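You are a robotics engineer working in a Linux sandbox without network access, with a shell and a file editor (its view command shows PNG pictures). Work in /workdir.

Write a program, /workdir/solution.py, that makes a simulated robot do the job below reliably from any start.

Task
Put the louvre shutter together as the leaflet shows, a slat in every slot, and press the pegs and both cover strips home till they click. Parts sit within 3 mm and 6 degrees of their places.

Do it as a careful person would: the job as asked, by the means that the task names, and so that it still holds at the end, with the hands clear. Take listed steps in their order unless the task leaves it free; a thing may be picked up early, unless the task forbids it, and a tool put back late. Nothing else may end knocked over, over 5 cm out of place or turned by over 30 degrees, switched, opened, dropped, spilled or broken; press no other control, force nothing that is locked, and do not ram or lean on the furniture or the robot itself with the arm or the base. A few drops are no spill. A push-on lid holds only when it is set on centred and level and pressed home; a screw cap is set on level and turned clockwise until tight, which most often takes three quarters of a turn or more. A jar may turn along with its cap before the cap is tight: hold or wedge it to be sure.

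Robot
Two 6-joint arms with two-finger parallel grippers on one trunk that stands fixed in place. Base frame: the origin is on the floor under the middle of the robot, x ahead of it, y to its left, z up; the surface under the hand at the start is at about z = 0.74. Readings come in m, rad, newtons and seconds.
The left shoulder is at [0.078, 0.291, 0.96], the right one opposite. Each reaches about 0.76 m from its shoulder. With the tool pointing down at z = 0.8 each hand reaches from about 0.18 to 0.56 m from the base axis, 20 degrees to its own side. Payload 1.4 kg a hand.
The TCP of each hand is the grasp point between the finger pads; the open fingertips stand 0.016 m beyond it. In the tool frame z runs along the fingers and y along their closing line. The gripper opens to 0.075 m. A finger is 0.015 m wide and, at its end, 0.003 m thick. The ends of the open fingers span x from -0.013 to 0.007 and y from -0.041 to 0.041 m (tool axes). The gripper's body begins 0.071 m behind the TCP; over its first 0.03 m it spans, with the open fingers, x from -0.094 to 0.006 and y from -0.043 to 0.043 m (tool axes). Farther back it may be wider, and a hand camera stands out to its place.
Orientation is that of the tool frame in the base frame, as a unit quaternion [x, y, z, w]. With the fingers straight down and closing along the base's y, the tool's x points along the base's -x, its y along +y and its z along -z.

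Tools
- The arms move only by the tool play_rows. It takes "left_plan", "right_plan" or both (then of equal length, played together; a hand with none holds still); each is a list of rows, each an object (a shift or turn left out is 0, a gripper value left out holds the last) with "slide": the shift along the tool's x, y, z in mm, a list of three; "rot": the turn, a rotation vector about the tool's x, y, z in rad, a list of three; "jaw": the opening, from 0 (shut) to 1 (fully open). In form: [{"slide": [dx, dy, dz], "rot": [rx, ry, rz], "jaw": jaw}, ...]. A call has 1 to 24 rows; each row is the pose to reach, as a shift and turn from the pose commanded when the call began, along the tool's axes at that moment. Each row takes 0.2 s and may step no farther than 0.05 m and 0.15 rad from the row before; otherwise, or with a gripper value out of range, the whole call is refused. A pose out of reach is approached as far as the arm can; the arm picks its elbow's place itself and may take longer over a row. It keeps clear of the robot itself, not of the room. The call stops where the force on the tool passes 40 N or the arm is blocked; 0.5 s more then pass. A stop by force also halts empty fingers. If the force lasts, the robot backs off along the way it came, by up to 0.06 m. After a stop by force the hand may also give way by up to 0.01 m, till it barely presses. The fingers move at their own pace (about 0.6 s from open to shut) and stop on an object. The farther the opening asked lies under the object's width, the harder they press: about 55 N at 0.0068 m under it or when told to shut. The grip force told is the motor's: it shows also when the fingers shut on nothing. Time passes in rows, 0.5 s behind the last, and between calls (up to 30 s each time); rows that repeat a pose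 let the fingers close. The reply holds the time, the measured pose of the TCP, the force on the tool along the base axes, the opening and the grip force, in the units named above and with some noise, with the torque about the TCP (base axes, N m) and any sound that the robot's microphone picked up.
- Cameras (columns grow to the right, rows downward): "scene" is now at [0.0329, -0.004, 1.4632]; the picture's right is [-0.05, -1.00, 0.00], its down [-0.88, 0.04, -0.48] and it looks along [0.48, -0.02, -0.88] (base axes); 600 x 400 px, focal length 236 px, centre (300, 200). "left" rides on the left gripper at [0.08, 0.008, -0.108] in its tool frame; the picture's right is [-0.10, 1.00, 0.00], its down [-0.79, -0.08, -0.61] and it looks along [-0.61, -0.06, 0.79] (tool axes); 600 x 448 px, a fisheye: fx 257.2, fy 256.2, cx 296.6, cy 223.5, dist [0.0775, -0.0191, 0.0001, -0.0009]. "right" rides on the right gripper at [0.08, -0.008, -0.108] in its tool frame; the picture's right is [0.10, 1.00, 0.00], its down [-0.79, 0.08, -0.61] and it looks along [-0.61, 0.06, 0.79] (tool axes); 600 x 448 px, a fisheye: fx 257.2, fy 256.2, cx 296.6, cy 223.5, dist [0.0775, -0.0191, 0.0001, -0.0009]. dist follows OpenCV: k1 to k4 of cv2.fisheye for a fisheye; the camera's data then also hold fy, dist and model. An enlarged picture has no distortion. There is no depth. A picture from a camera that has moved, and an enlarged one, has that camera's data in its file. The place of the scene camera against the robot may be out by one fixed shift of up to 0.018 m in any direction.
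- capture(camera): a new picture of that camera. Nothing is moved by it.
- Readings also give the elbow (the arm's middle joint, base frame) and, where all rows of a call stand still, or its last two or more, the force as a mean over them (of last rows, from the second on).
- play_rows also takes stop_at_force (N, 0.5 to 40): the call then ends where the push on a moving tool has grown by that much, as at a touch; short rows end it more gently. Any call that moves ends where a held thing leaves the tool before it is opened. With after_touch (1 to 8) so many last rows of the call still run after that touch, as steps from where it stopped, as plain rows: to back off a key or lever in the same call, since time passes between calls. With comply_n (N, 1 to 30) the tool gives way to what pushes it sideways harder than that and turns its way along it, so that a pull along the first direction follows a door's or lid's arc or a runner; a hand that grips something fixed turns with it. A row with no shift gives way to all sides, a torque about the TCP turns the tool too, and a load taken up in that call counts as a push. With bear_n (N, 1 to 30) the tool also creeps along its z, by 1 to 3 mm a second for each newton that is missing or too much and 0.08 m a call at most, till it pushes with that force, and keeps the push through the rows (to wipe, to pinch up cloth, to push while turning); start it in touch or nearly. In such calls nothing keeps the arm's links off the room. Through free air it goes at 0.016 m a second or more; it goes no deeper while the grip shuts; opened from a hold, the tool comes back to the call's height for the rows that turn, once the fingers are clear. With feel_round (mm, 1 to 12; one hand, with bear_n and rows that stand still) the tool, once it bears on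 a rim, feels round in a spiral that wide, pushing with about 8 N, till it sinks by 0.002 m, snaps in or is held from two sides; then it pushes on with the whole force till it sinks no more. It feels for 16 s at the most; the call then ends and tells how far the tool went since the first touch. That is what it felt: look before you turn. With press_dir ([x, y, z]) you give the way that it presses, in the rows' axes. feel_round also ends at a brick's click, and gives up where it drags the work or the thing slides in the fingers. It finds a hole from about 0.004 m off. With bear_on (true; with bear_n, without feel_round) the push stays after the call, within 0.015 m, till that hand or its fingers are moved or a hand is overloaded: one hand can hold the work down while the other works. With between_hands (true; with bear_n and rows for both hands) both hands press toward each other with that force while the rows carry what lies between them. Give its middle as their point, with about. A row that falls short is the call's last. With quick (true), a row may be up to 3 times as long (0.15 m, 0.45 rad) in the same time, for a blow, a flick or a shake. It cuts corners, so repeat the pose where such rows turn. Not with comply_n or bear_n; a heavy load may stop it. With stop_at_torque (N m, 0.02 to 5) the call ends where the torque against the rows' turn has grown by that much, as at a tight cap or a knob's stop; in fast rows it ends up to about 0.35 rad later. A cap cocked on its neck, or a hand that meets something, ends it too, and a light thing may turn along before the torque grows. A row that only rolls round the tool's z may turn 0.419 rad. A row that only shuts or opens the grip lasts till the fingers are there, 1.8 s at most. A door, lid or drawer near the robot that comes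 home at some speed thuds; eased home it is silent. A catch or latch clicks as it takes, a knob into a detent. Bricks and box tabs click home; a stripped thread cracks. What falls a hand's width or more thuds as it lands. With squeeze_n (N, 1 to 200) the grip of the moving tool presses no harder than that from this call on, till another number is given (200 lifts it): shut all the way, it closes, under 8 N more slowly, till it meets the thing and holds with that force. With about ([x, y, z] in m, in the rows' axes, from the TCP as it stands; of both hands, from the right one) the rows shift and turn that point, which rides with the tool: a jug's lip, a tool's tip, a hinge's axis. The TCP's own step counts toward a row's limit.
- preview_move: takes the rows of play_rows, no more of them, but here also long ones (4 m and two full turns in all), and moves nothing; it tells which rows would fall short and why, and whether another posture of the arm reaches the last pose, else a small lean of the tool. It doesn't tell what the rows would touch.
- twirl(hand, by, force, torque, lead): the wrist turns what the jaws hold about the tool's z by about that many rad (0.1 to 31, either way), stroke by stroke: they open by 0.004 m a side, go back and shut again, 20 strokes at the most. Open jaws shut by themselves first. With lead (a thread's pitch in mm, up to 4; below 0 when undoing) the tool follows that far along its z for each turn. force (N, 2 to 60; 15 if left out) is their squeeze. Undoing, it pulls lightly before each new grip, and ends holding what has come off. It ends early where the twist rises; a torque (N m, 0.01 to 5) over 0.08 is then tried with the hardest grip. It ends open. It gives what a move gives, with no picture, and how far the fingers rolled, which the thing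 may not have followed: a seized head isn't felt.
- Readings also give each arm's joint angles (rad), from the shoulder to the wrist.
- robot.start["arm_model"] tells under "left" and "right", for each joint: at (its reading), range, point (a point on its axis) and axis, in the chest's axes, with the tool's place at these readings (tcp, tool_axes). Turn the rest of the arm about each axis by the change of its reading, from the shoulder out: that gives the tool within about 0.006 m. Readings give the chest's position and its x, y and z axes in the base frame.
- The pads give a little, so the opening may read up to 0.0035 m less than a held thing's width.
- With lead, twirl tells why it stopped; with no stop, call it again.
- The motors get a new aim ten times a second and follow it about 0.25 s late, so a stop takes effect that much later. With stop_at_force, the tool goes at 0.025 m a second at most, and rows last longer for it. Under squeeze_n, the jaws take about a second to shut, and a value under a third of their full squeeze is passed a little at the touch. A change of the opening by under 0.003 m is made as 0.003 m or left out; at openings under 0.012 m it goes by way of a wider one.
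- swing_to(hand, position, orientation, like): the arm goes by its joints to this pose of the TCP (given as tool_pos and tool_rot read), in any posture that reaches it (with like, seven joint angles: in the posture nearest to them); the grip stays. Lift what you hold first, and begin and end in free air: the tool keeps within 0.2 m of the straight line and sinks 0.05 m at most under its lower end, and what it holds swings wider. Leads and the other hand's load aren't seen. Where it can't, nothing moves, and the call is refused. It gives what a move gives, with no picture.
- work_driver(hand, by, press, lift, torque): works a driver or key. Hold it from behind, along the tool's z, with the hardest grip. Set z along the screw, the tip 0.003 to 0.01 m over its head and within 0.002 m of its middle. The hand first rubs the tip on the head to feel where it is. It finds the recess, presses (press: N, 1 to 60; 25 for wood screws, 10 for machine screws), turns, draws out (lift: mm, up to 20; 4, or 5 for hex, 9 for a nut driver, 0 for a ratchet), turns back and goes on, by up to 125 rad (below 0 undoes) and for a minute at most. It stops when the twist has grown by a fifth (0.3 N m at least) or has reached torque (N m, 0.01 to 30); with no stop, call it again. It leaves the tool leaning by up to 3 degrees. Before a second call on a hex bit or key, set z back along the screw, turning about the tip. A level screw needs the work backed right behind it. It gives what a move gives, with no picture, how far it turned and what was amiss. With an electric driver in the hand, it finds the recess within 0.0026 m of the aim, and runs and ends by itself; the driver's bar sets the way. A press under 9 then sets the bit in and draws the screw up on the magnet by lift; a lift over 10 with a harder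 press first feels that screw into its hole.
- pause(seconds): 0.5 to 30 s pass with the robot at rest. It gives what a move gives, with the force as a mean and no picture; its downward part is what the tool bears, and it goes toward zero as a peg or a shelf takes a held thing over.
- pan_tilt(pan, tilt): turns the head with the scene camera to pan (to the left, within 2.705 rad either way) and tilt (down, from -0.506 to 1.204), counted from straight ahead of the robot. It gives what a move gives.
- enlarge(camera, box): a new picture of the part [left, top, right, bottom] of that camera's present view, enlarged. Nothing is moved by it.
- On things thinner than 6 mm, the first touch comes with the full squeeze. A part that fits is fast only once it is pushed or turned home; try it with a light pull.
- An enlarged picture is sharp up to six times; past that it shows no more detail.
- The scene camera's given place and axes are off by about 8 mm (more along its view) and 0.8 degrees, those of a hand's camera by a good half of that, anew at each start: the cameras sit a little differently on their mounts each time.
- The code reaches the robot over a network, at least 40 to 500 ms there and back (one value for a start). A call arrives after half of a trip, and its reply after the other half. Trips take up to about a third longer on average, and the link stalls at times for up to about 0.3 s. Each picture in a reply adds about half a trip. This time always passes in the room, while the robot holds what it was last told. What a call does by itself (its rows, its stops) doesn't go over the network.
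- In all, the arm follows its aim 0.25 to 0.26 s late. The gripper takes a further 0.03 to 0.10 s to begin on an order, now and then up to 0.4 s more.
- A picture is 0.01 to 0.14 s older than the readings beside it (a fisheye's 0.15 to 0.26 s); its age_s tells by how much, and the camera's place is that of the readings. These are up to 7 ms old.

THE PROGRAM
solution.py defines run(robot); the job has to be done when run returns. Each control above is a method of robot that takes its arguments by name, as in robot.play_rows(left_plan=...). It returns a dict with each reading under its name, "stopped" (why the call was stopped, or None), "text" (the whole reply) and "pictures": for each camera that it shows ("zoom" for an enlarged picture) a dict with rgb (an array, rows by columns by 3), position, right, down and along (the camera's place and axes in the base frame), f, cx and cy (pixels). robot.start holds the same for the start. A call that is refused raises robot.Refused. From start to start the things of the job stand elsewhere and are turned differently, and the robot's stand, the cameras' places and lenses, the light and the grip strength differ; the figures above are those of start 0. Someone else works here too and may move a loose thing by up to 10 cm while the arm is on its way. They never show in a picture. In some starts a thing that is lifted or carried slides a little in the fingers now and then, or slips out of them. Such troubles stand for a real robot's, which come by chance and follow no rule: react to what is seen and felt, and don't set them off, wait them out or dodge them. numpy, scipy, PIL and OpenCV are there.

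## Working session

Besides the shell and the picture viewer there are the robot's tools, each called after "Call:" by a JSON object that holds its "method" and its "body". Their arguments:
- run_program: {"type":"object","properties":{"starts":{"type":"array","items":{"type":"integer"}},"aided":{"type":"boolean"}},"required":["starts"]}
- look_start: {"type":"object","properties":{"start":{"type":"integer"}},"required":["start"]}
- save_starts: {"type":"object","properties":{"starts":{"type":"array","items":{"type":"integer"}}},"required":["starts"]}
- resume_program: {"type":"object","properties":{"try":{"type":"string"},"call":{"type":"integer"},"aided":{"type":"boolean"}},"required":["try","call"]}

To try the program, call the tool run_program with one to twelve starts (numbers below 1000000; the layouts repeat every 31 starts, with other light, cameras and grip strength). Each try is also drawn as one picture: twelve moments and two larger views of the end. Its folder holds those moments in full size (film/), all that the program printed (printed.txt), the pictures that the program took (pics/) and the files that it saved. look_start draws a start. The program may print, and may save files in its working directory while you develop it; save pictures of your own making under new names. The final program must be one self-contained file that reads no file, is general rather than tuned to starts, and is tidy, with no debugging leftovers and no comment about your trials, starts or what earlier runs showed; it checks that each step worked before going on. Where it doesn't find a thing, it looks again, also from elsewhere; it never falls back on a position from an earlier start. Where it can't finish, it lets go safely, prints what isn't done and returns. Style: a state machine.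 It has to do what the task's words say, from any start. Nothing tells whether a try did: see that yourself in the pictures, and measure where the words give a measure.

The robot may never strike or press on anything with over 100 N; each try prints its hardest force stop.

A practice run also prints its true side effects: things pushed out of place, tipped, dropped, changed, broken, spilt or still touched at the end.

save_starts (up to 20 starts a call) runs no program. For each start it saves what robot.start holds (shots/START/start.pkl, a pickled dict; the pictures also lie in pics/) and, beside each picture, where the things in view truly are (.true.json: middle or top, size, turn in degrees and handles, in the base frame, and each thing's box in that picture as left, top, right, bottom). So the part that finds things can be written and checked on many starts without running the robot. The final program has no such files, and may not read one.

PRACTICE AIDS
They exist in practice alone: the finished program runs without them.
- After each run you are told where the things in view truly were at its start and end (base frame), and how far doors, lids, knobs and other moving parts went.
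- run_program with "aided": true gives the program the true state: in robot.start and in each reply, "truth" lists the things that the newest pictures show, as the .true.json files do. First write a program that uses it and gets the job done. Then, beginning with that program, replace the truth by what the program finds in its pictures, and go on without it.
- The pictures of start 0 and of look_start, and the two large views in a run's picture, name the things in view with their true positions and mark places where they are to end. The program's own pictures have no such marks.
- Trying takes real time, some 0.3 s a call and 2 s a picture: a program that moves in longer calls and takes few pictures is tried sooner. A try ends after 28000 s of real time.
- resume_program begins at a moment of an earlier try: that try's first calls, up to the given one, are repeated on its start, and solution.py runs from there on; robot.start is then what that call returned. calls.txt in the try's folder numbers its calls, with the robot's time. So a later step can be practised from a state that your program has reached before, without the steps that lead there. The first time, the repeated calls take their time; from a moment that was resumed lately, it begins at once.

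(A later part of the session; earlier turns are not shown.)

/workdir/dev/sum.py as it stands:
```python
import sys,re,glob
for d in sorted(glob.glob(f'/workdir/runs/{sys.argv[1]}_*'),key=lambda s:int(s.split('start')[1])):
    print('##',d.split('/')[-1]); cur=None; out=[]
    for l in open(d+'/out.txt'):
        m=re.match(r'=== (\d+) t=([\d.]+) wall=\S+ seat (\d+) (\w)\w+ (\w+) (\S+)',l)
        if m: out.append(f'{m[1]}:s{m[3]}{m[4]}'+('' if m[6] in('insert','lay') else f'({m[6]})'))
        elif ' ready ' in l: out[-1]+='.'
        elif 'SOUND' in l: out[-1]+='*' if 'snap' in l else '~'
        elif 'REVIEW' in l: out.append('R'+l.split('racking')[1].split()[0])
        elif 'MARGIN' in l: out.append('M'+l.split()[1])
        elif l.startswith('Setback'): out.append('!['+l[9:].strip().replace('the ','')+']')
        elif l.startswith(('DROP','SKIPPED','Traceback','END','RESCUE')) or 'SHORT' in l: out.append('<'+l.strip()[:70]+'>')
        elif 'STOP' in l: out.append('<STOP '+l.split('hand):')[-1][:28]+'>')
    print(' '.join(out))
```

Call:
{"method": "run_program", "body": {"starts": [0,1,2,4,5,6,10,11,12,17,18,19], "aided": true}}

```text
start 0: the program ran to its end; ended at 1028 s after 650 calls; force stops 0; side effects: none; picture: runs/036_start0/film.png
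truly, at the start (base frame, m): slotted stile middle [0.308, -0.033, 0.756], turned -86.0 degrees; slotted stile middle [0.387, -0.454, 0.756], turned 1.0 degrees; tenoned rail middle [0.458, -0.167, 0.756], turned -4.0 degrees; tenoned rail middle [0.508, -0.011, 0.756], turned 78.0 degrees; louvre slat middle [0.274, 0.231, 0.768], turned -5.0 degrees; louvre slat middle [0.307, 0.228, 0.768], turned -5.0 degrees; louvre slat middle [0.34, 0.225, 0.768], turned -5.0 degrees; louvre slat middle [0.373, 0.223, 0.768], turned -5.0 degrees; louvre slat middle [0.406, 0.22, 0.768], turned -5.0 degrees; louvre slat middle [0.439, 0.217, 0.768], turned -5.0 degrees; louvre slat middle [0.472, 0.214, 0.768], turned -5.0 degrees; louvre slat middle [0.505, 0.211, 0.768], turned -5.0 degrees; louvre slat middle [0.537, 0.209, 0.768], turned -5.0 degrees; walnut peg middle [0.33, -0.258, 0.765], turned 100.0 degrees; walnut peg middle [0.335, -0.29, 0.765], turned 100.0 degrees; walnut peg middle [0.341, -0.321, 0.765], turned 100.0 degrees
truly, at the end (base frame, m): slotted stile middle [0.295, -0.063, 0.756], turned 90.0 degrees; slotted stile middle [0.452, -0.063, 0.756], turned 90.0 degrees; tenoned rail middle [0.373, -0.2, 0.756], turned -90.0 degrees; tenoned rail middle [0.374, 0.074, 0.756], turned 90.0 degrees; louvre slat middle [0.374, 0.037, 0.757], turned 90.0 degrees; louvre slat middle [0.373, 0.012, 0.757], turned 90.0 degrees; louvre slat middle [0.373, -0.013, 0.757], turned 90.0 degrees; louvre slat middle [0.374, -0.038, 0.757], turned 90.0 degrees; louvre slat middle [0.373, -0.063, 0.757], turned 90.0 degrees; louvre slat middle [0.374, -0.088, 0.757], turned 90.0 degrees; louvre slat middle [0.374, -0.113, 0.757], turned -90.0 degrees; louvre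 slat middle [0.373, -0.138, 0.757], turned -90.0 degrees; louvre slat middle [0.372, -0.163, 0.757], turned -90.0 degrees; walnut peg middle [0.3, 0.074, 0.764], turned -10.0 degrees; walnut peg middle [0.298, -0.2, 0.764], turned 130.0 degrees; walnut peg middle [0.447, -0.2, 0.764], turned 130.0 degrees

start 1: the program ran to its end; ended at 1551 s after 646 calls; force stops 0; side effects: none; picture: runs/036_start1/film.png
truly, at the start (base frame, m): slotted stile middle [0.651, -0.063, 0.756], turned 90.0 degrees; slotted stile middle [0.505, -0.446, 0.756], turned -3.0 degrees; tenoned rail middle [0.416, -0.052, 0.756], turned -130.0 degrees; tenoned rail middle [0.569, -0.309, 0.756], turned -61.0 degrees; louvre slat middle [0.318, 0.196, 0.768], turned -3.0 degrees; louvre slat middle [0.351, 0.194, 0.768], turned -3.0 degrees; louvre slat middle [0.384, 0.193, 0.768], turned -3.0 degrees; louvre slat middle [0.417, 0.191, 0.768], turned -3.0 degrees; louvre slat middle [0.45, 0.189, 0.768], turned -3.0 degrees; louvre slat middle [0.483, 0.188, 0.768], turned -3.0 degrees; louvre slat middle [0.516, 0.186, 0.768], turned -3.0 degrees; louvre slat middle [0.549, 0.184, 0.768], turned -3.0 degrees; louvre slat middle [0.581, 0.183, 0.768], turned -3.0 degrees; walnut peg middle [0.439, -0.293, 0.765], turned 56.0 degrees; walnut peg middle [0.421, -0.32, 0.765], turned 56.0 degrees; walnut peg middle [0.403, -0.347, 0.765], turned 56.0 degrees
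truly, at the end (base frame, m): slotted stile middle [0.322, -0.082, 0.756], turned 90.0 degrees; slotted stile middle [0.479, -0.081, 0.756], turned 90.0 degrees; tenoned rail middle [0.401, 0.056, 0.756], turned -89.0 degrees; tenoned rail middle [0.4, -0.218, 0.756], turned -89.0 degrees; louvre slat middle [0.401, -0.007, 0.757], turned 91.0 degrees; louvre slat middle [0.4, -0.032, 0.757], turned 91.0 degrees; louvre slat middle [0.4, -0.057, 0.757], turned 91.0 degrees; louvre slat middle [0.4, -0.082, 0.757], turned 91.0 degrees; louvre slat middle [0.4, -0.107, 0.757], turned 91.0 degrees; louvre slat middle [0.4, -0.132, 0.757], turned 91.0 degrees; louvre slat middle [0.408, 0.023, 0.766], turned 87.0 degrees; louvre slat middle [0.399, -0.157, 0.757], turned -89.0 degrees; louvre slat middle [0.399, -0.182, 0.757], turned -89.0 degrees; walnut peg middle [0.474, -0.218, 0.764], turned 57.0 degrees; walnut peg middle [0.326, -0.219, 0.764], turned 61.0 degrees; walnut peg middle [0.475, 0.056, 0.764], turned 67.0 degrees

start 2: the program ran to its end; ended at 480 s after 161 calls; force stops 0; side effects: none; picture: runs/036_start2/film.png
truly, at the start (base frame, m): slotted stile middle [0.571, -0.032, 0.756], turned 102.0 degrees; slotted stile middle [0.512, -0.289, 0.756], turned -179.0 degrees; tenoned rail middle [0.447, -0.05, 0.756], turned 13.0 degrees; tenoned rail middle [0.341, -0.09, 0.756], turned 1.0 degrees; louvre slat middle [0.343, 0.242, 0.768], turned 1.0 degrees; louvre slat middle [0.376, 0.243, 0.768], turned 1.0 degrees; louvre slat middle [0.409, 0.243, 0.768], turned 1.0 degrees; louvre slat middle [0.442, 0.244, 0.768], turned 1.0 degrees; louvre slat middle [0.475, 0.244, 0.768], turned 1.0 degrees; louvre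 slat middle [0.508, 0.245, 0.768], turned 1.0 degrees; louvre slat middle [0.541, 0.245, 0.768], turned 1.0 degrees; louvre slat middle [0.574, 0.246, 0.768], turned 1.0 degrees; louvre slat middle [0.607, 0.247, 0.768], turned 1.0 degrees; walnut peg middle [0.267, -0.175, 0.765], turned 99.0 degrees; walnut peg middle [0.272, -0.207, 0.765], turned 99.0 degrees; walnut peg middle [0.277, -0.238, 0.765], turned 99.0 degrees
truly, at the end (base frame, m): slotted stile middle [0.352, -0.08, 0.756], turned 132.0 degrees; slotted stile middle [0.512, -0.29, 0.756], turned -179.0 degrees; tenoned rail middle [0.318, 0.073, 0.756], turned 132.0 degrees; tenoned rail middle [0.345, -0.241, 0.758], turned -178.0 degrees; louvre slat middle [0.343, 0.242, 0.768], turned 1.0 degrees; louvre slat middle [0.376, 0.243, 0.768], turned 1.0 degrees; louvre slat middle [0.409, 0.243, 0.768], turned 1.0 degrees; louvre slat middle [0.442, 0.244, 0.768], turned 1.0 degrees; louvre slat middle [0.475, 0.244, 0.768], turned 1.0 degrees; louvre slat middle [0.508, 0.245, 0.768], turned 1.0 degrees; louvre slat middle [0.541, 0.245, 0.768], turned 1.0 degrees; louvre slat middle [0.574, 0.246, 0.768], turned 1.0 degrees; louvre slat middle [0.607, 0.247, 0.768], turned 1.0 degrees; walnut peg middle [0.267, -0.175, 0.765], turned 90.0 degrees; walnut peg middle [0.271, -0.207, 0.765], turned 99.0 degrees; walnut peg middle [0.277, -0.238, 0.765], turned 99.0 degrees

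start 4: the program ran to its end; ended at 1199 s after 605 calls; force stops 0; side effects: none; picture: runs/036_start4/film.png
truly, at the start (base frame, m): slotted stile middle [0.515, 0.067, 0.756], turned -160.0 degrees; slotted stile middle [0.499, -0.082, 0.756], turned 4.0 degrees; tenoned rail middle [0.626, -0.228, 0.756], turned -89.0 degrees; tenoned rail middle [0.589, -0.3, 0.756], turned 91.0 degrees; louvre slat middle [0.367, 0.236, 0.768], turned 0.0 degrees; louvre slat middle [0.4, 0.236, 0.768], turned 0.0 degrees; louvre slat middle [0.433, 0.236, 0.768], turned 0.0 degrees; louvre slat middle [0.466, 0.236, 0.768], turned 0.0 degrees; louvre slat middle [0.499, 0.236, 0.768], turned 0.0 degrees; louvre slat middle [0.532, 0.236, 0.768], turned 0.0 degrees; louvre slat middle [0.565, 0.236, 0.768], turned 0.0 degrees; louvre slat middle [0.598, 0.235, 0.768], turned 0.0 degrees; louvre slat middle [0.631, 0.235, 0.768], turned 0.0 degrees; walnut peg middle [0.431, -0.224, 0.765], turned 71.0 degrees; walnut peg middle [0.42, -0.254, 0.765], turned 71.0 degrees; walnut peg middle [0.41, -0.284, 0.765], turned 71.0 degrees
truly, at the end (base frame, m): slotted stile middle [0.368, -0.03, 0.756], turned 92.0 degrees; slotted stile middle [0.525, -0.024, 0.756], turned 92.0 degrees; tenoned rail middle [0.451, -0.164, 0.756], turned -88.0 degrees; tenoned rail middle [0.442, 0.11, 0.756], turned 92.0 degrees; louvre slat middle [0.444, 0.073, 0.757], turned 92.0 degrees; louvre slat middle [0.444, 0.048, 0.757], turned 92.0 degrees; louvre slat middle [0.445, 0.023, 0.757], turned 92.0 degrees; louvre slat middle [0.446, -0.002, 0.757], turned 92.0 degrees; louvre slat middle [0.447, -0.027, 0.757], turned -88.0 degrees; louvre slat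 middle [0.446, -0.052, 0.757], turned -88.0 degrees; louvre slat middle [0.447, -0.077, 0.757], turned -88.0 degrees; louvre slat middle [0.45, -0.102, 0.757], turned -88.0 degrees; louvre slat middle [0.449, -0.127, 0.757], turned -88.0 degrees; walnut peg middle [0.525, -0.161, 0.764], turned 51.0 degrees; walnut peg middle [0.377, -0.167, 0.764], turned 71.0 degrees; walnut peg middle [0.516, 0.112, 0.764], turned 70.0 degrees

start 5: the program ran to its end; ended at 1539 s after 709 calls; force stops 0; side effects: none; picture: runs/036_start5/film.png
truly, at the start (base frame, m): slotted stile middle [0.531, -0.033, 0.756], turned -22.0 degrees; slotted stile middle [0.65, -0.345, 0.756], turned -8.0 degrees; tenoned rail middle [0.511, -0.191, 0.756], turned -82.0 degrees; tenoned rail middle [0.57, -0.258, 0.756], turned -91.0 degrees; louvre slat middle [0.382, 0.23, 0.768], turned 7.0 degrees; louvre slat middle [0.414, 0.234, 0.768], turned 7.0 degrees; louvre slat middle [0.447, 0.239, 0.768], turned 7.0 degrees; louvre slat middle [0.48, 0.243, 0.768], turned 7.0 degrees; louvre slat middle [0.513, 0.247, 0.768], turned 7.0 degrees; louvre slat middle [0.545, 0.252, 0.768], turned 7.0 degrees; louvre slat middle [0.578, 0.256, 0.768], turned 7.0 degrees; louvre slat middle [0.611, 0.26, 0.768], turned 7.0 degrees; louvre slat middle [0.643, 0.264, 0.768], turned 7.0 degrees; walnut peg middle [0.383, -0.208, 0.765], turned 86.0 degrees; walnut peg middle [0.38, -0.24, 0.765], turned 86.0 degrees; walnut peg middle [0.378, -0.272, 0.765], turned 86.0 degrees
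truly, at the end (base frame, m): slotted stile middle [0.366, -0.022, 0.756], turned 91.0 degrees; slotted stile middle [0.522, -0.018, 0.756], turned 91.0 degrees; tenoned rail middle [0.442, 0.117, 0.756], turned -88.0 degrees; tenoned rail middle [0.446, -0.157, 0.756], turned -88.0 degrees; louvre slat middle [0.442, 0.055, 0.757], turned 92.0 degrees; louvre slat middle [0.444, 0.03, 0.757], turned 92.0 degrees; louvre slat middle [0.443, 0.005, 0.757], turned 92.0 degrees; louvre slat middle [0.443, -0.02, 0.757], turned 92.0 degrees; louvre slat middle [0.527, 0.228, 0.764], turned -82.0 degrees; louvre slat middle [0.443, -0.045, 0.757], turned -88.0 degrees; louvre slat middle [0.445, -0.07, 0.757], turned -88.0 degrees; louvre slat middle [0.445, -0.095, 0.757], turned -88.0 degrees; louvre slat middle [0.445, -0.12, 0.757], turned -88.0 degrees; walnut peg middle [0.521, -0.155, 0.765], turned 68.0 degrees; walnut peg middle [0.372, -0.159, 0.764], turned -109.0 degrees; walnut peg middle [0.367, 0.115, 0.764], turned 130.0 degrees

start 6: the program ran to its end; ended at 1154 s after 708 calls; force stops 0; side effects: none; picture: runs/036_start6/film.png
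truly, at the start (base frame, m): slotted stile middle [0.527, -0.131, 0.756], turned -86.0 degrees; slotted stile middle [0.467, -0.409, 0.756], turned -11.0 degrees; tenoned rail middle [0.426, -0.183, 0.756], turned -19.0 degrees; tenoned rail middle [0.435, -0.322, 0.756], turned -89.0 degrees; louvre slat middle [0.255, 0.192, 0.768], turned 2.0 degrees; louvre slat middle [0.288, 0.194, 0.768], turned 2.0 degrees; louvre slat middle [0.321, 0.195, 0.768], turned 2.0 degrees; louvre slat middle [0.354, 0.196, 0.768], turned 2.0 degrees; louvre slat middle [0.387, 0.198, 0.768], turned 2.0 degrees; louvre slat middle [0.42, 0.199, 0.768], turned 2.0 degrees; louvre slat middle [0.453, 0.201, 0.768], turned 2.0 degrees; louvre slat middle [0.486, 0.202, 0.768], turned 2.0 degrees; louvre slat middle [0.519, 0.203, 0.768], turned 2.0 degrees; walnut peg middle [0.248, -0.192, 0.765], turned 96.0 degrees; walnut peg middle [0.251, -0.224, 0.765], turned 96.0 degrees; walnut peg middle [0.255, -0.256, 0.765], turned 96.0 degrees
truly, at the end (base frame, m): slotted stile middle [0.301, -0.112, 0.756], turned 101.0 degrees; slotted stile middle [0.454, -0.081, 0.756], turned 101.0 degrees; tenoned rail middle [0.351, 0.038, 0.756], turned 102.0 degrees; tenoned rail middle [0.404, -0.23, 0.756], turned -78.0 degrees; louvre slat middle [0.359, 0.002, 0.757], turned 101.0 degrees; louvre slat middle [0.363, -0.023, 0.757], turned 101.0 degrees; louvre slat middle [0.369, -0.047, 0.757], turned 101.0 degrees; louvre slat middle [0.373, -0.072, 0.757], turned 101.0 degrees; louvre slat middle [0.379, -0.096, 0.757], turned 101.0 degrees; louvre slat middle [0.383, -0.121, 0.757], turned 101.0 degrees; louvre slat middle [0.388, -0.145, 0.757], turned 101.0 degrees;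 louvre slat middle [0.393, -0.17, 0.757], turned 101.0 degrees; louvre slat middle [0.398, -0.194, 0.757], turned -79.0 degrees; walnut peg middle [0.278, 0.024, 0.764], turned 3.0 degrees; walnut peg middle [0.424, 0.053, 0.764], turned -17.0 degrees; walnut peg middle [0.331, -0.245, 0.764], turned 180.0 degrees

start 10: the program ran to its end; ended at 1386 s after 900 calls; force stops 0; side effects: none; picture: runs/036_start10/film.png
truly, at the start (base frame, m): slotted stile middle [0.519, 0.062, 0.756], turned 18.0 degrees; slotted stile middle [0.523, -0.372, 0.756], turned 12.0 degrees; tenoned rail middle [0.443, -0.088, 0.756], turned -81.0 degrees; tenoned rail middle [0.644, -0.118, 0.756], turned -151.0 degrees; louvre slat middle [0.442, 0.279, 0.768], turned -2.0 degrees; louvre slat middle [0.475, 0.278, 0.768], turned -2.0 degrees; louvre slat middle [0.508, 0.278, 0.768], turned -2.0 degrees; louvre slat middle [0.541, 0.277, 0.768], turned -2.0 degrees; louvre slat middle [0.574, 0.276, 0.768], turned -2.0 degrees; louvre slat middle [0.607, 0.275, 0.768], turned -2.0 degrees; louvre slat middle [0.64, 0.274, 0.768], turned -2.0 degrees; louvre slat middle [0.673, 0.273, 0.768], turned -2.0 degrees; louvre slat middle [0.706, 0.272, 0.768], turned -2.0 degrees; walnut peg middle [0.445, -0.188, 0.765], turned 78.0 degrees; walnut peg middle [0.438, -0.22, 0.765], turned 78.0 degrees; walnut peg middle [0.432, -0.251, 0.765], turned 78.0 degrees
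truly, at the end (base frame, m): slotted stile middle [0.364, 0.004, 0.756], turned 91.0 degrees; slotted stile middle [0.521, 0.007, 0.756], turned 91.0 degrees; tenoned rail middle [0.439, 0.142, 0.756], turned -89.0 degrees; tenoned rail middle [0.446, -0.132, 0.756], turned 91.0 degrees; louvre slat middle [0.441, 0.105, 0.757], turned -89.0 degrees; louvre slat middle [0.44, 0.08, 0.757], turned -89.0 degrees; louvre slat middle [0.442, 0.055, 0.757], turned -89.0 degrees; louvre slat middle [0.442, 0.03, 0.757], turned -89.0 degrees; louvre slat middle [0.442, 0.005, 0.757], turned -89.0 degrees; louvre slat middle [0.442, -0.02, 0.757], turned -89.0 degrees; louvre slat middle [0.444, -0.045, 0.757], turned -89.0 degrees; louvre slat middle [0.444, -0.07, 0.757], turned -89.0 degrees; louvre slat middle [0.445, -0.095, 0.757], turned -89.0 degrees; walnut peg middle [0.514, 0.143, 0.764], turned 111.0 degrees; walnut peg middle [0.52, -0.13, 0.764], turned 73.0 degrees; walnut peg middle [0.371, -0.133, 0.764], turned -86.0 degrees

start 11: the program ran to its end; ended at 1088 s after 472 calls; force stops 0; side effects: none; picture: runs/036_start11/film.png
truly, at the start (base frame, m): slotted stile middle [0.598, -0.072, 0.756], turned -84.0 degrees; slotted stile middle [0.493, -0.388, 0.756], turned -1.0 degrees; tenoned rail middle [0.458, -0.053, 0.756], turned -137.0 degrees; tenoned rail middle [0.514, -0.45, 0.756], turned 85.0 degrees; louvre slat middle [0.347, 0.194, 0.768], turned 6.0 degrees; louvre slat middle [0.38, 0.197, 0.768], turned 6.0 degrees; louvre slat middle [0.413, 0.2, 0.768], turned 6.0 degrees; louvre slat middle [0.445, 0.203, 0.768], turned 6.0 degrees; louvre slat middle [0.478, 0.206, 0.768], turned 6.0 degrees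; louvre slat middle [0.511, 0.21, 0.768], turned 6.0 degrees; louvre slat middle [0.544, 0.213, 0.768], turned 6.0 degrees; louvre slat middle [0.577, 0.216, 0.768], turned 6.0 degrees; louvre slat middle [0.61, 0.219, 0.768], turned 6.0 degrees; walnut peg middle [0.307, -0.189, 0.765], turned 92.0 degrees; walnut peg middle [0.309, -0.221, 0.765], turned 92.0 degrees; walnut peg middle [0.31, -0.253, 0.765], turned 92.0 degrees
truly, at the end (base frame, m): slotted stile middle [0.348, -0.081, 0.756], turned 102.0 degrees; slotted stile middle [0.501, -0.049, 0.756], turned 102.0 degrees; tenoned rail middle [0.397, 0.069, 0.756], turned -78.0 degrees; tenoned rail middle [0.453, -0.199, 0.756], turned 102.0 degrees; louvre slat middle [0.347, 0.194, 0.768], turned 6.0 degrees; louvre slat middle [0.38, 0.197, 0.768], turned 6.0 degrees; louvre slat middle [0.413, 0.2, 0.768], turned 6.0 degrees; louvre slat middle [0.445, 0.203, 0.768], turned 6.0 degrees; louvre slat middle [0.478, 0.206, 0.768], turned 6.0 degrees; louvre slat middle [0.511, 0.21, 0.768], turned 6.0 degrees; louvre slat middle [0.544, 0.213, 0.768], turned 6.0 degrees; louvre slat middle [0.577, 0.216, 0.768], turned 6.0 degrees; louvre slat middle [0.61, 0.219, 0.768], turned 6.0 degrees; walnut peg middle [0.469, 0.085, 0.764], turned 121.0 degrees; walnut peg middle [0.479, -0.19, 0.792], turned 67.0 degrees; walnut peg middle [0.38, -0.214, 0.764], turned 62.0 degrees

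start 12: the program ran to its end; ended at 314 s after 179 calls; force stops 0; side effects: none; picture: runs/036_start12/film.png
truly, at the start (base frame, m): slotted stile middle [0.696, -0.009, 0.756], turned -89.0 degrees; slotted stile middle [0.663, -0.354, 0.756], turned -5.0 degrees; tenoned rail middle [0.48, -0.051, 0.756], turned 130.0 degrees; tenoned rail middle [0.569, -0.2, 0.756], turned 123.0 degrees; louvre slat middle [0.359, 0.207, 0.768], turned 4.0 degrees; louvre slat middle [0.392, 0.209, 0.768], turned 4.0 degrees; louvre slat middle [0.425, 0.211, 0.768], turned 4.0 degrees; louvre slat middle [0.458, 0.214, 0.768], turned 4.0 degrees; louvre slat middle [0.491, 0.216, 0.768], turned 4.0 degrees; louvre slat middle [0.524, 0.218, 0.768], turned 4.0 degrees; louvre slat middle [0.557, 0.221, 0.768], turned 4.0 degrees; louvre slat middle [0.59, 0.223, 0.768], turned 4.0 degrees; louvre slat middle [0.623, 0.225, 0.768], turned 4.0 degrees; walnut peg middle [0.391, -0.184, 0.765], turned 98.0 degrees; walnut peg middle [0.395, -0.216, 0.765], turned 98.0 degrees; walnut peg middle [0.4, -0.247, 0.765], turned 98.0 degrees
truly, at the end (base frame, m): slotted stile middle [0.444, -0.058, 0.756], turned 102.0 degrees; slotted stile middle [0.663, -0.354, 0.756], turned -5.0 degrees; tenoned rail middle [0.493, 0.092, 0.756], turned 102.0 degrees; tenoned rail middle [0.549, -0.177, 0.756], turned 102.0 degrees; louvre slat middle [0.359, 0.207, 0.768], turned 4.0 degrees; louvre slat middle [0.392, 0.209, 0.768], turned 4.0 degrees; louvre slat middle [0.425, 0.211, 0.768], turned 4.0 degrees; louvre slat middle [0.458, 0.214, 0.768], turned 4.0 degrees; louvre slat middle [0.491, 0.216, 0.768], turned 4.0 degrees; louvre slat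 middle [0.524, 0.218, 0.768], turned 4.0 degrees; louvre slat middle [0.557, 0.221, 0.768], turned 4.0 degrees; louvre slat middle [0.59, 0.223, 0.768], turned 4.0 degrees; louvre slat middle [0.623, 0.225, 0.768], turned 4.0 degrees; walnut peg middle [0.391, -0.184, 0.765], turned 98.0 degrees; walnut peg middle [0.395, -0.216, 0.765], turned 98.0 degrees; walnut peg middle [0.4, -0.247, 0.765], turned 98.0 degrees

start 17: the program ran to its end; ended at 1160 s after 656 calls; force stops 0; side effects: none; picture: runs/036_start17/film.png
truly, at the start (base frame, m): slotted stile middle [0.396, 0.029, 0.756], turned -180.0 degrees; slotted stile middle [0.491, -0.429, 0.756], turned -12.0 degrees; tenoned rail middle [0.443, -0.083, 0.756], turned 79.0 degrees; tenoned rail middle [0.387, -0.257, 0.756], turned 144.0 degrees; louvre slat middle [0.26, 0.185, 0.768], turned -7.0 degrees; louvre slat middle [0.293, 0.181, 0.768], turned -7.0 degrees; louvre slat middle [0.326, 0.177, 0.768], turned -7.0 degrees; louvre slat middle [0.359, 0.173, 0.768], turned -7.0 degrees; louvre slat middle [0.392, 0.17, 0.768], turned -7.0 degrees; louvre slat middle [0.424, 0.166, 0.768], turned -7.0 degrees; louvre slat middle [0.457, 0.162, 0.768], turned -7.0 degrees; louvre slat middle [0.49, 0.158, 0.768], turned -7.0 degrees; louvre slat middle [0.523, 0.154, 0.768], turned -7.0 degrees; walnut peg middle [0.252, -0.249, 0.765], turned 93.0 degrees; walnut peg middle [0.254, -0.281, 0.765], turned 93.0 degrees; walnut peg middle [0.256, -0.313, 0.765], turned 93.0 degrees
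truly, at the end (base frame, m): slotted stile middle [0.246, -0.053, 0.756], turned 80.0 degrees; slotted stile middle [0.4, -0.081, 0.756], turned 80.0 degrees; tenoned rail middle [0.347, 0.068, 0.756], turned 80.0 degrees; tenoned rail middle [0.298, -0.202, 0.756], turned 80.0 degrees; louvre slat middle [0.341, 0.031, 0.757], turned 80.0 degrees; louvre slat middle [0.335, 0.007, 0.757], turned 80.0 degrees; louvre slat middle [0.331, -0.018, 0.757], turned 80.0 degrees; louvre slat middle [0.327, -0.043, 0.757], turned 80.0 degrees; louvre slat middle [0.322, -0.067, 0.757], turned 80.0 degrees; louvre slat middle [0.319, -0.092, 0.757], turned 80.0 degrees; louvre slat middle [0.314, -0.116, 0.757], turned 80.0 degrees; louvre slat middle [0.31, -0.141, 0.757], turned 80.0 degrees; louvre slat middle [0.306, -0.166, 0.757], turned -100.0 degrees; walnut peg middle [0.42, 0.054, 0.764], turned 20.0 degrees; walnut peg middle [0.372, -0.215, 0.764], turned 147.0 degrees; walnut peg middle [0.225, -0.188, 0.764], turned 100.0 degrees

start 18: the program ran to its end; ended at 1114 s after 305 calls; force stops 0; side effects: lv stile front on the floor; picture: runs/036_start18/film.png
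truly, at the start (base frame, m): slotted stile middle [0.529, -0.046, 0.756], turned -20.0 degrees; slotted stile middle [0.501, -0.352, 0.756], turned 0.0 degrees; tenoned rail middle [0.446, 0.083, 0.756], turned 88.0 degrees; tenoned rail middle [0.695, -0.236, 0.756], turned -99.0 degrees; louvre slat middle [0.409, 0.192, 0.768], turned 14.0 degrees; louvre slat middle [0.441, 0.2, 0.768], turned 14.0 degrees; louvre slat middle [0.473, 0.208, 0.768], turned 14.0 degrees; louvre slat middle [0.505, 0.216, 0.768], turned 14.0 degrees; louvre slat middle [0.537, 0.224, 0.768], turned 14.0 degrees; louvre slat middle [0.569, 0.233, 0.768], turned 14.0 degrees; louvre slat middle [0.601, 0.241, 0.768], turned 14.0 degrees; louvre slat middle [0.633, 0.249, 0.768], turned 14.0 degrees; louvre slat middle [0.665, 0.257, 0.768], turned 14.0 degrees; walnut peg middle [0.447, -0.161, 0.765], turned 95.0 degrees; walnut peg middle [0.449, -0.193, 0.765], turned 95.0 degrees; walnut peg middle [0.452, -0.225, 0.765], turned 95.0 degrees
truly, at the end (base frame, m): slotted stile middle [0.469, -0.107, 0.756], turned 126.0 degrees; tenoned rail middle [0.452, 0.05, 0.756], turned 126.0 degrees; tenoned rail middle [0.614, -0.171, 0.756], turned -54.0 degrees; louvre slat middle [0.408, 0.194, 0.768], turned 14.0 degrees; louvre slat middle [0.441, 0.2, 0.768], turned 14.0 degrees; louvre slat middle [0.473, 0.208, 0.768], turned 14.0 degrees; louvre slat middle [0.505, 0.216, 0.768], turned 14.0 degrees; louvre slat middle [0.537, 0.224, 0.768], turned 14.0 degrees; louvre slat middle [0.569, 0.233, 0.768], turned 14.0 degrees; louvre slat middle [0.601, 0.241, 0.768], turned 14.0 degrees; louvre slat middle [0.633, 0.249, 0.768], turned 14.0 degrees; louvre slat middle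 [0.665, 0.257, 0.768], turned 14.0 degrees; walnut peg middle [0.447, -0.162, 0.765], turned 96.0 degrees; walnut peg middle [0.45, -0.194, 0.765], turned 96.0 degrees; walnut peg middle [0.453, -0.226, 0.765], turned 94.0 degrees; walnut peg middle [0.457, -0.257, 0.766], turned 111.0 degrees

start 19: the program ran to its end; ended at 384 s after 207 calls; force stops 0; side effects: none; picture: runs/036_start19/film.png
truly, at the start (base frame, m): slotted stile middle [0.344, -0.036, 0.756], turned -61.0 degrees; slotted stile middle [0.502, -0.377, 0.756], turned 12.0 degrees; tenoned rail middle [0.538, 0.024, 0.756], turned 38.0 degrees; tenoned rail middle [0.452, -0.257, 0.756], turned -64.0 degrees; louvre slat middle [0.317, 0.2, 0.768], turned 4.0 degrees; louvre slat middle [0.35, 0.202, 0.768], turned 4.0 degrees; louvre slat middle [0.383, 0.205, 0.768], turned 4.0 degrees; louvre slat middle [0.416, 0.207, 0.768], turned 4.0 degrees; louvre slat middle [0.448, 0.21, 0.768], turned 4.0 degrees; louvre slat middle [0.481, 0.212, 0.768], turned 4.0 degrees; louvre slat middle [0.514, 0.215, 0.768], turned 4.0 degrees; louvre slat middle [0.547, 0.217, 0.768], turned 4.0 degrees; louvre slat middle [0.58, 0.22, 0.768], turned 4.0 degrees; walnut peg middle [0.267, -0.264, 0.765], turned 108.0 degrees; walnut peg middle [0.277, -0.294, 0.765], turned 108.0 degrees; walnut peg middle [0.287, -0.325, 0.765], turned 108.0 degrees
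truly, at the end (base frame, m): slotted stile middle [0.262, -0.051, 0.756], turned 90.0 degrees; slotted stile middle [0.502, -0.377, 0.756], turned 12.0 degrees; tenoned rail middle [0.531, 0.021, 0.756], turned 36.0 degrees; tenoned rail middle [0.452, -0.257, 0.756], turned -64.0 degrees; louvre slat middle [0.317, 0.2, 0.768], turned 4.0 degrees; louvre slat middle [0.35, 0.202, 0.768], turned 4.0 degrees; louvre slat middle [0.383, 0.205, 0.768], turned 4.0 degrees; louvre slat middle [0.416, 0.207, 0.768], turned 4.0 degrees; louvre slat middle [0.448, 0.21, 0.768], turned 4.0 degrees; louvre slat middle [0.481, 0.212, 0.768], turned 4.0 degrees; louvre slat middle [0.514, 0.215, 0.768], turned 4.0 degrees; louvre slat middle [0.547, 0.217, 0.768], turned 4.0 degrees; louvre slat middle [0.58, 0.22, 0.768], turned 4.0 degrees; walnut peg middle [0.267, -0.264, 0.765], turned 108.0 degrees; walnut peg middle [0.277, -0.294, 0.765], turned 108.0 degrees; walnut peg middle [0.287, -0.325, 0.765], turned 108.0 degrees
```

```bash
cd /workdir; python3 dev/sum.py 036; wc -l src/*.py
```

```text
## 036_start0
18:s0r 34:s1l. 70:s2r. 108:s3r.... 155:s4r.* 180:s5r...* 212:s6r.....* 246:s7r....* 279:s8l....... 328:s9l.. 351:s10l.. 372:s11l. 392:s11l(tamp) 400:s12l. 420:s13l........ 488:s14l.. 509:s15l..... 549:s16l. 567:s16l(tamp) R-0.0 577:s8l(tamp) R-0.0 587:s17l. 604:s17r(tamp)* 614:s18l... 637:s18r(tamp)* R0.2 <END [1, 1, 1, 1, 1, 1, 1, 1, 1, 1, 1, 1, 1, 1, 1, 1, 1, 1, 1]>
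## 036_start1
18:s0r 34:s1l. 68:s2r. 103:s3r ![stile is not where it was expected] 113:s3r... 154:s4r.......* 195:s5r.* 218:s6r....* 247:s7r....* 277:s8l... 302:s9l.. 323:s10l ![forced drop] <DROP slat [428.8  32.2 862.9]> 345:s10r ![fingers do not get round slat] 373:s10r ![slat is not where it was expected] 390:s10l. 411:s11l..... 452:s12l.... 499:s13l.... 537:s14l. 557:s15l. 578:s15l(tamp) M-8.0 ![no hand can bring a slat to its place] M-8.0 ![no hand can bring a slat to its place] M-8.0 ![no hand can bring a slat to its place] M-8.0 ![no hand can bring a slat to its place] M-8.0 ![no hand can bring a slat to its place] <END [1, 1, 1, 1, 1, 1, 1, 1, 1, 1, 1, 1, 1, 1, 1, 1, 0, 0, 0]>
## 036_start2
18:s0r(lay!) <STOP  the held thing left the too> ![right hand was stopped on its way] <DROP rail [ 373.9 -270.8  844.1]> M-4.0 32:s0l 48:s1l. M-8.0 ![no hand can bring a rail to its place] M-8.0 ![no hand can bring a rail to its place] 116:s2l(lay!) ![rail is not where it was expected] M-8.0 ![no hand can bring a rail to its place] M-8.0 ![no hand can bring a rail to its place] M-8.0 ![no hand can bring a rail to its place] M-8.0 ![no hand can bring a rail to its place] M-8.0 ![no hand can bring a rail to its place] <END [1, 1, 0, 0, 0, 0, 0, 0, 0, 0, 0, 0, 0, 0, 0, 0, 0, 0, 0]>
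## 036_start4
18:s0r(lay!) 34:s0l 50:s1r.. 79:s2r. 113:s3r. 159:s4r.* 185:s5r.* <STOP  the arm was blocked; the co> 209:s6r..* 234:s7r....* 264:s8l(draw) 276:s8l.. 298:s8l(tamp) 306:s9l(draw) 317:s9l.... 354:s10l.... 379:s11l.. 400:s12l.. 422:s12l(tamp) 430:s13l.. 451:s14l..... 491:s15l... 514:s16l. 532:s16l(tamp) R0.2 544:s17l. 561:s17r(tamp)* 572:s18l. 591:s18r(tamp)* R0.3 <END [1, 1, 1, 1, 1, 1, 1, 1, 1, 1, 1, 1, 1, 1, 1, 1, 1, 1, 1]>
## 036_start5
18:s0r ![stile is not where it was expected] 27:s0r 43:s1l. 81:s2r ![forced drop] <DROP rail [ 510.5 -192.7  801.1]> 98:s2r. 133:s3r. 184:s4r..* 210:s5l.* 235:s6r...* 261:s7r...* 288:s8l(draw) 300:s8l.. 322:s9l(draw) 333:s9l ![slat is not where it was expected] 349:s9l. 368:s10l... 391:s11l..... 432:s12l ![forced drop] <DROP slat [465.  213.9 852.5]> 454:s12l....... 517:s13l....... 569:s14l. 588:s15l ![slat is not where it was expected] 607:s15l ![fingers do not get round slat] 634:s15l ![fingers do not get round slat] 670:s15l... <END [1, 1, 1, 1, 1, 1, 1, 1, 1, 1, 1, 1, 1, 1, 1, 0, 0, 0, 0]>
## 036_start6
18:s0r 34:s1l. 73:s2r. 109:s3r. 169:s4r....* 208:s5r.* 232:s6r..* 257:s7r.* 279:s8l....... 331:s9l.... 372:s10l...... 425:s11l.. 451:s12l...... 501:s13l....... 568:s14l. 587:s15l. 606:s16l.. 626:s16l(tamp) R0.6 638:s17l.... 662:s17r(tamp)* 673:s18l. 694:s18r(tamp)* R0.5 <END [1, 1, 1, 1, 1, 1, 1, 1, 1, 1, 1, 1, 1, 1, 1, 1, 1, 1, 1]>
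## 036_start10
18:s0r(rake) 27:s0r(lay!) ![rail is not where it was expected] 33:s0r 49:s1l. 85:s2r. 132:s3r(lay!) 148:s3l. 188:s4r..* 215:s5l..* 243:s6r...* 272:s7r...* 297:s8l(draw) 309:s8l............ ![slat does not enter its seat] 398:s8l. 412:s8l(tamp) 420:s9l. 441:s9l(tamp) 449:s10l... 473:s10l(tamp) 481:s11l... 517:s12l(draw) 528:s12l... 568:s13l.... 613:s14l..... 669:s14l(tamp) 677:s15l.... 715:s16l.......... ![slat does not enter its seat] 799:s16l... 829:s16l(tamp) R3.3 839:s17r(square) R-1.3 857:s16l(tamp) R-1.2 868:s17l.... <END [1, 1, 1, 1, 1, 1, 1, 1, 1, 1, 1, 1, 1, 1, 1, 1, 1, 0, 0]>
## 036_start11
18:s0r 35:s1l.... 80:s2r. 115:s3r(lay!) 131:s3l.. <[158] SHORT ['rm can: row 2 (row 2: the arm would meet the other arm; > ![left hand was stopped on its way] <[160] SHORT ['arm can: row 1 (row 1: the arm would meet the other arm;> <[161] SHORT ['arm can: row 1 (row 1: the arm would meet the other arm;> ![right hand was stopped on its way] <STOP  the arm was blocked (hand o> ![left hand was stopped on its way] 172:s4r...* 199:s5l..* 228:s6r..* 254:s7r~ ![forced drop] <DROP peg [ 479.  -201.4  897.6]> 289:s7r ![peg is not where it was expected] 319:s7r ![peg is not where it was expected] 349:s7r ![peg is not where it was expected] 379:s7r ![peg is not where it was expected] 409:s7r ![peg is not where it was expected] 439:s7r ![peg is not where it was expected] 469:s7l ![peg is not where it was expected] <END [1, 1, 1, 1, 1, 1, 1, 0, 0, 0, 0, 0, 0, 0, 0, 0, 0, 0, 0]>
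## 036_start12
18:s0r(lay!) 34:s0r(lay!) 49:s0r(rake) 57:s0r 73:s1r...... 108:s2r. M-8.0 ![no hand can bring a stile to its place] M-8.0 ![no hand can bring a stile to its place] M-8.0 ![no hand can bring a stile to its place] M-8.0 ![no hand can bring a stile to its place] M-8.0 ![no hand can bring a stile to its place] M-8.0 ![no hand can bring a stile to its place] M-8.0 ![no hand can bring a stile to its place] M-8.0 ![no hand can bring a stile to its place] <END [1, 1, 1, 0, 0, 0, 0, 0, 0, 0, 0, 0, 0, 0, 0, 0, 0, 0, 0]>
## 036_start17
18:s0l 33:s1l <[47] SHORT ["arm can: row 5 (row 5: the arm would meet the robot's bod>.. 71:s2r <[86] SHORT ["rm can: row 5 (row 5: the arm would meet the robot's body>. 107:s3r. 147:s4r....* 179:s5r.* 202:s6r.* 223:s7r ![peg is not where it was expected] 241:s7r....* 273:s8l..... 310:s8l(tamp) 318:s9l. 338:s10l. 359:s11l.. 380:s12l...... 432:s13l.. 453:s14l... 489:s15l..... 546:s16l. 564:s16l(tamp) R1.7 574:s17l(square) R-0.0 593:s17l.. 612:s17r(tamp)* 622:s18l. 642:s18r(tamp)* R-0.1 <END [1, 1, 1, 1, 1, 1, 1, 1, 1, 1, 1, 1, 1, 1, 1, 1, 1, 1, 1]>
## 036_start18
M0.0 18:s0r 34:s1l <STOP  the held thing left the too> ![left hand was stopped on its way] <DROP rail [454.4  87.  784.8]> 48:s1l. 89:s2r.. 130:s3r(lay!)~ ![forced drop] <DROP stile [ 421.  -286.5  851.1]> ![not found: stile] ![not found: stile] ![not found: stile] ![not found: stile] ![not found: stile] ![not found: stile] ![not found: stile] <END [1, 1, 1, 0, 0, 0, 0, 0, 0, 0, 0, 0, 0, 0, 0, 0, 0, 0, 0]>
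## 036_start19
18:s0r 34:s1l ![frame is not where it was] 57:s1l ![frame is not where it was] 79:s1l ![frame is not where it was] 101:s1l ![frame is not where it was] 123:s1l ![frame is not where it was] 145:s1l ![frame is not where it was] 167:s1l ![frame is not where it was] 189:s1l ![frame is not where it was] <END [1, 0, 0, 0, 0, 0, 0, 0, 0, 0, 0, 0, 0, 0, 0, 0, 0, 0, 0]>
   181 src/a_geom.py
   263 src/b_parts.py
   309 src/c_vision.py
   103 src/d_search.py
   182 src/e_hand.py
   323 src/f_cell.py
   271 src/g_survey.py
   457 src/h_plan.py
   505 src/i_work.py
   251 src/j_job.py
  2845 total
```

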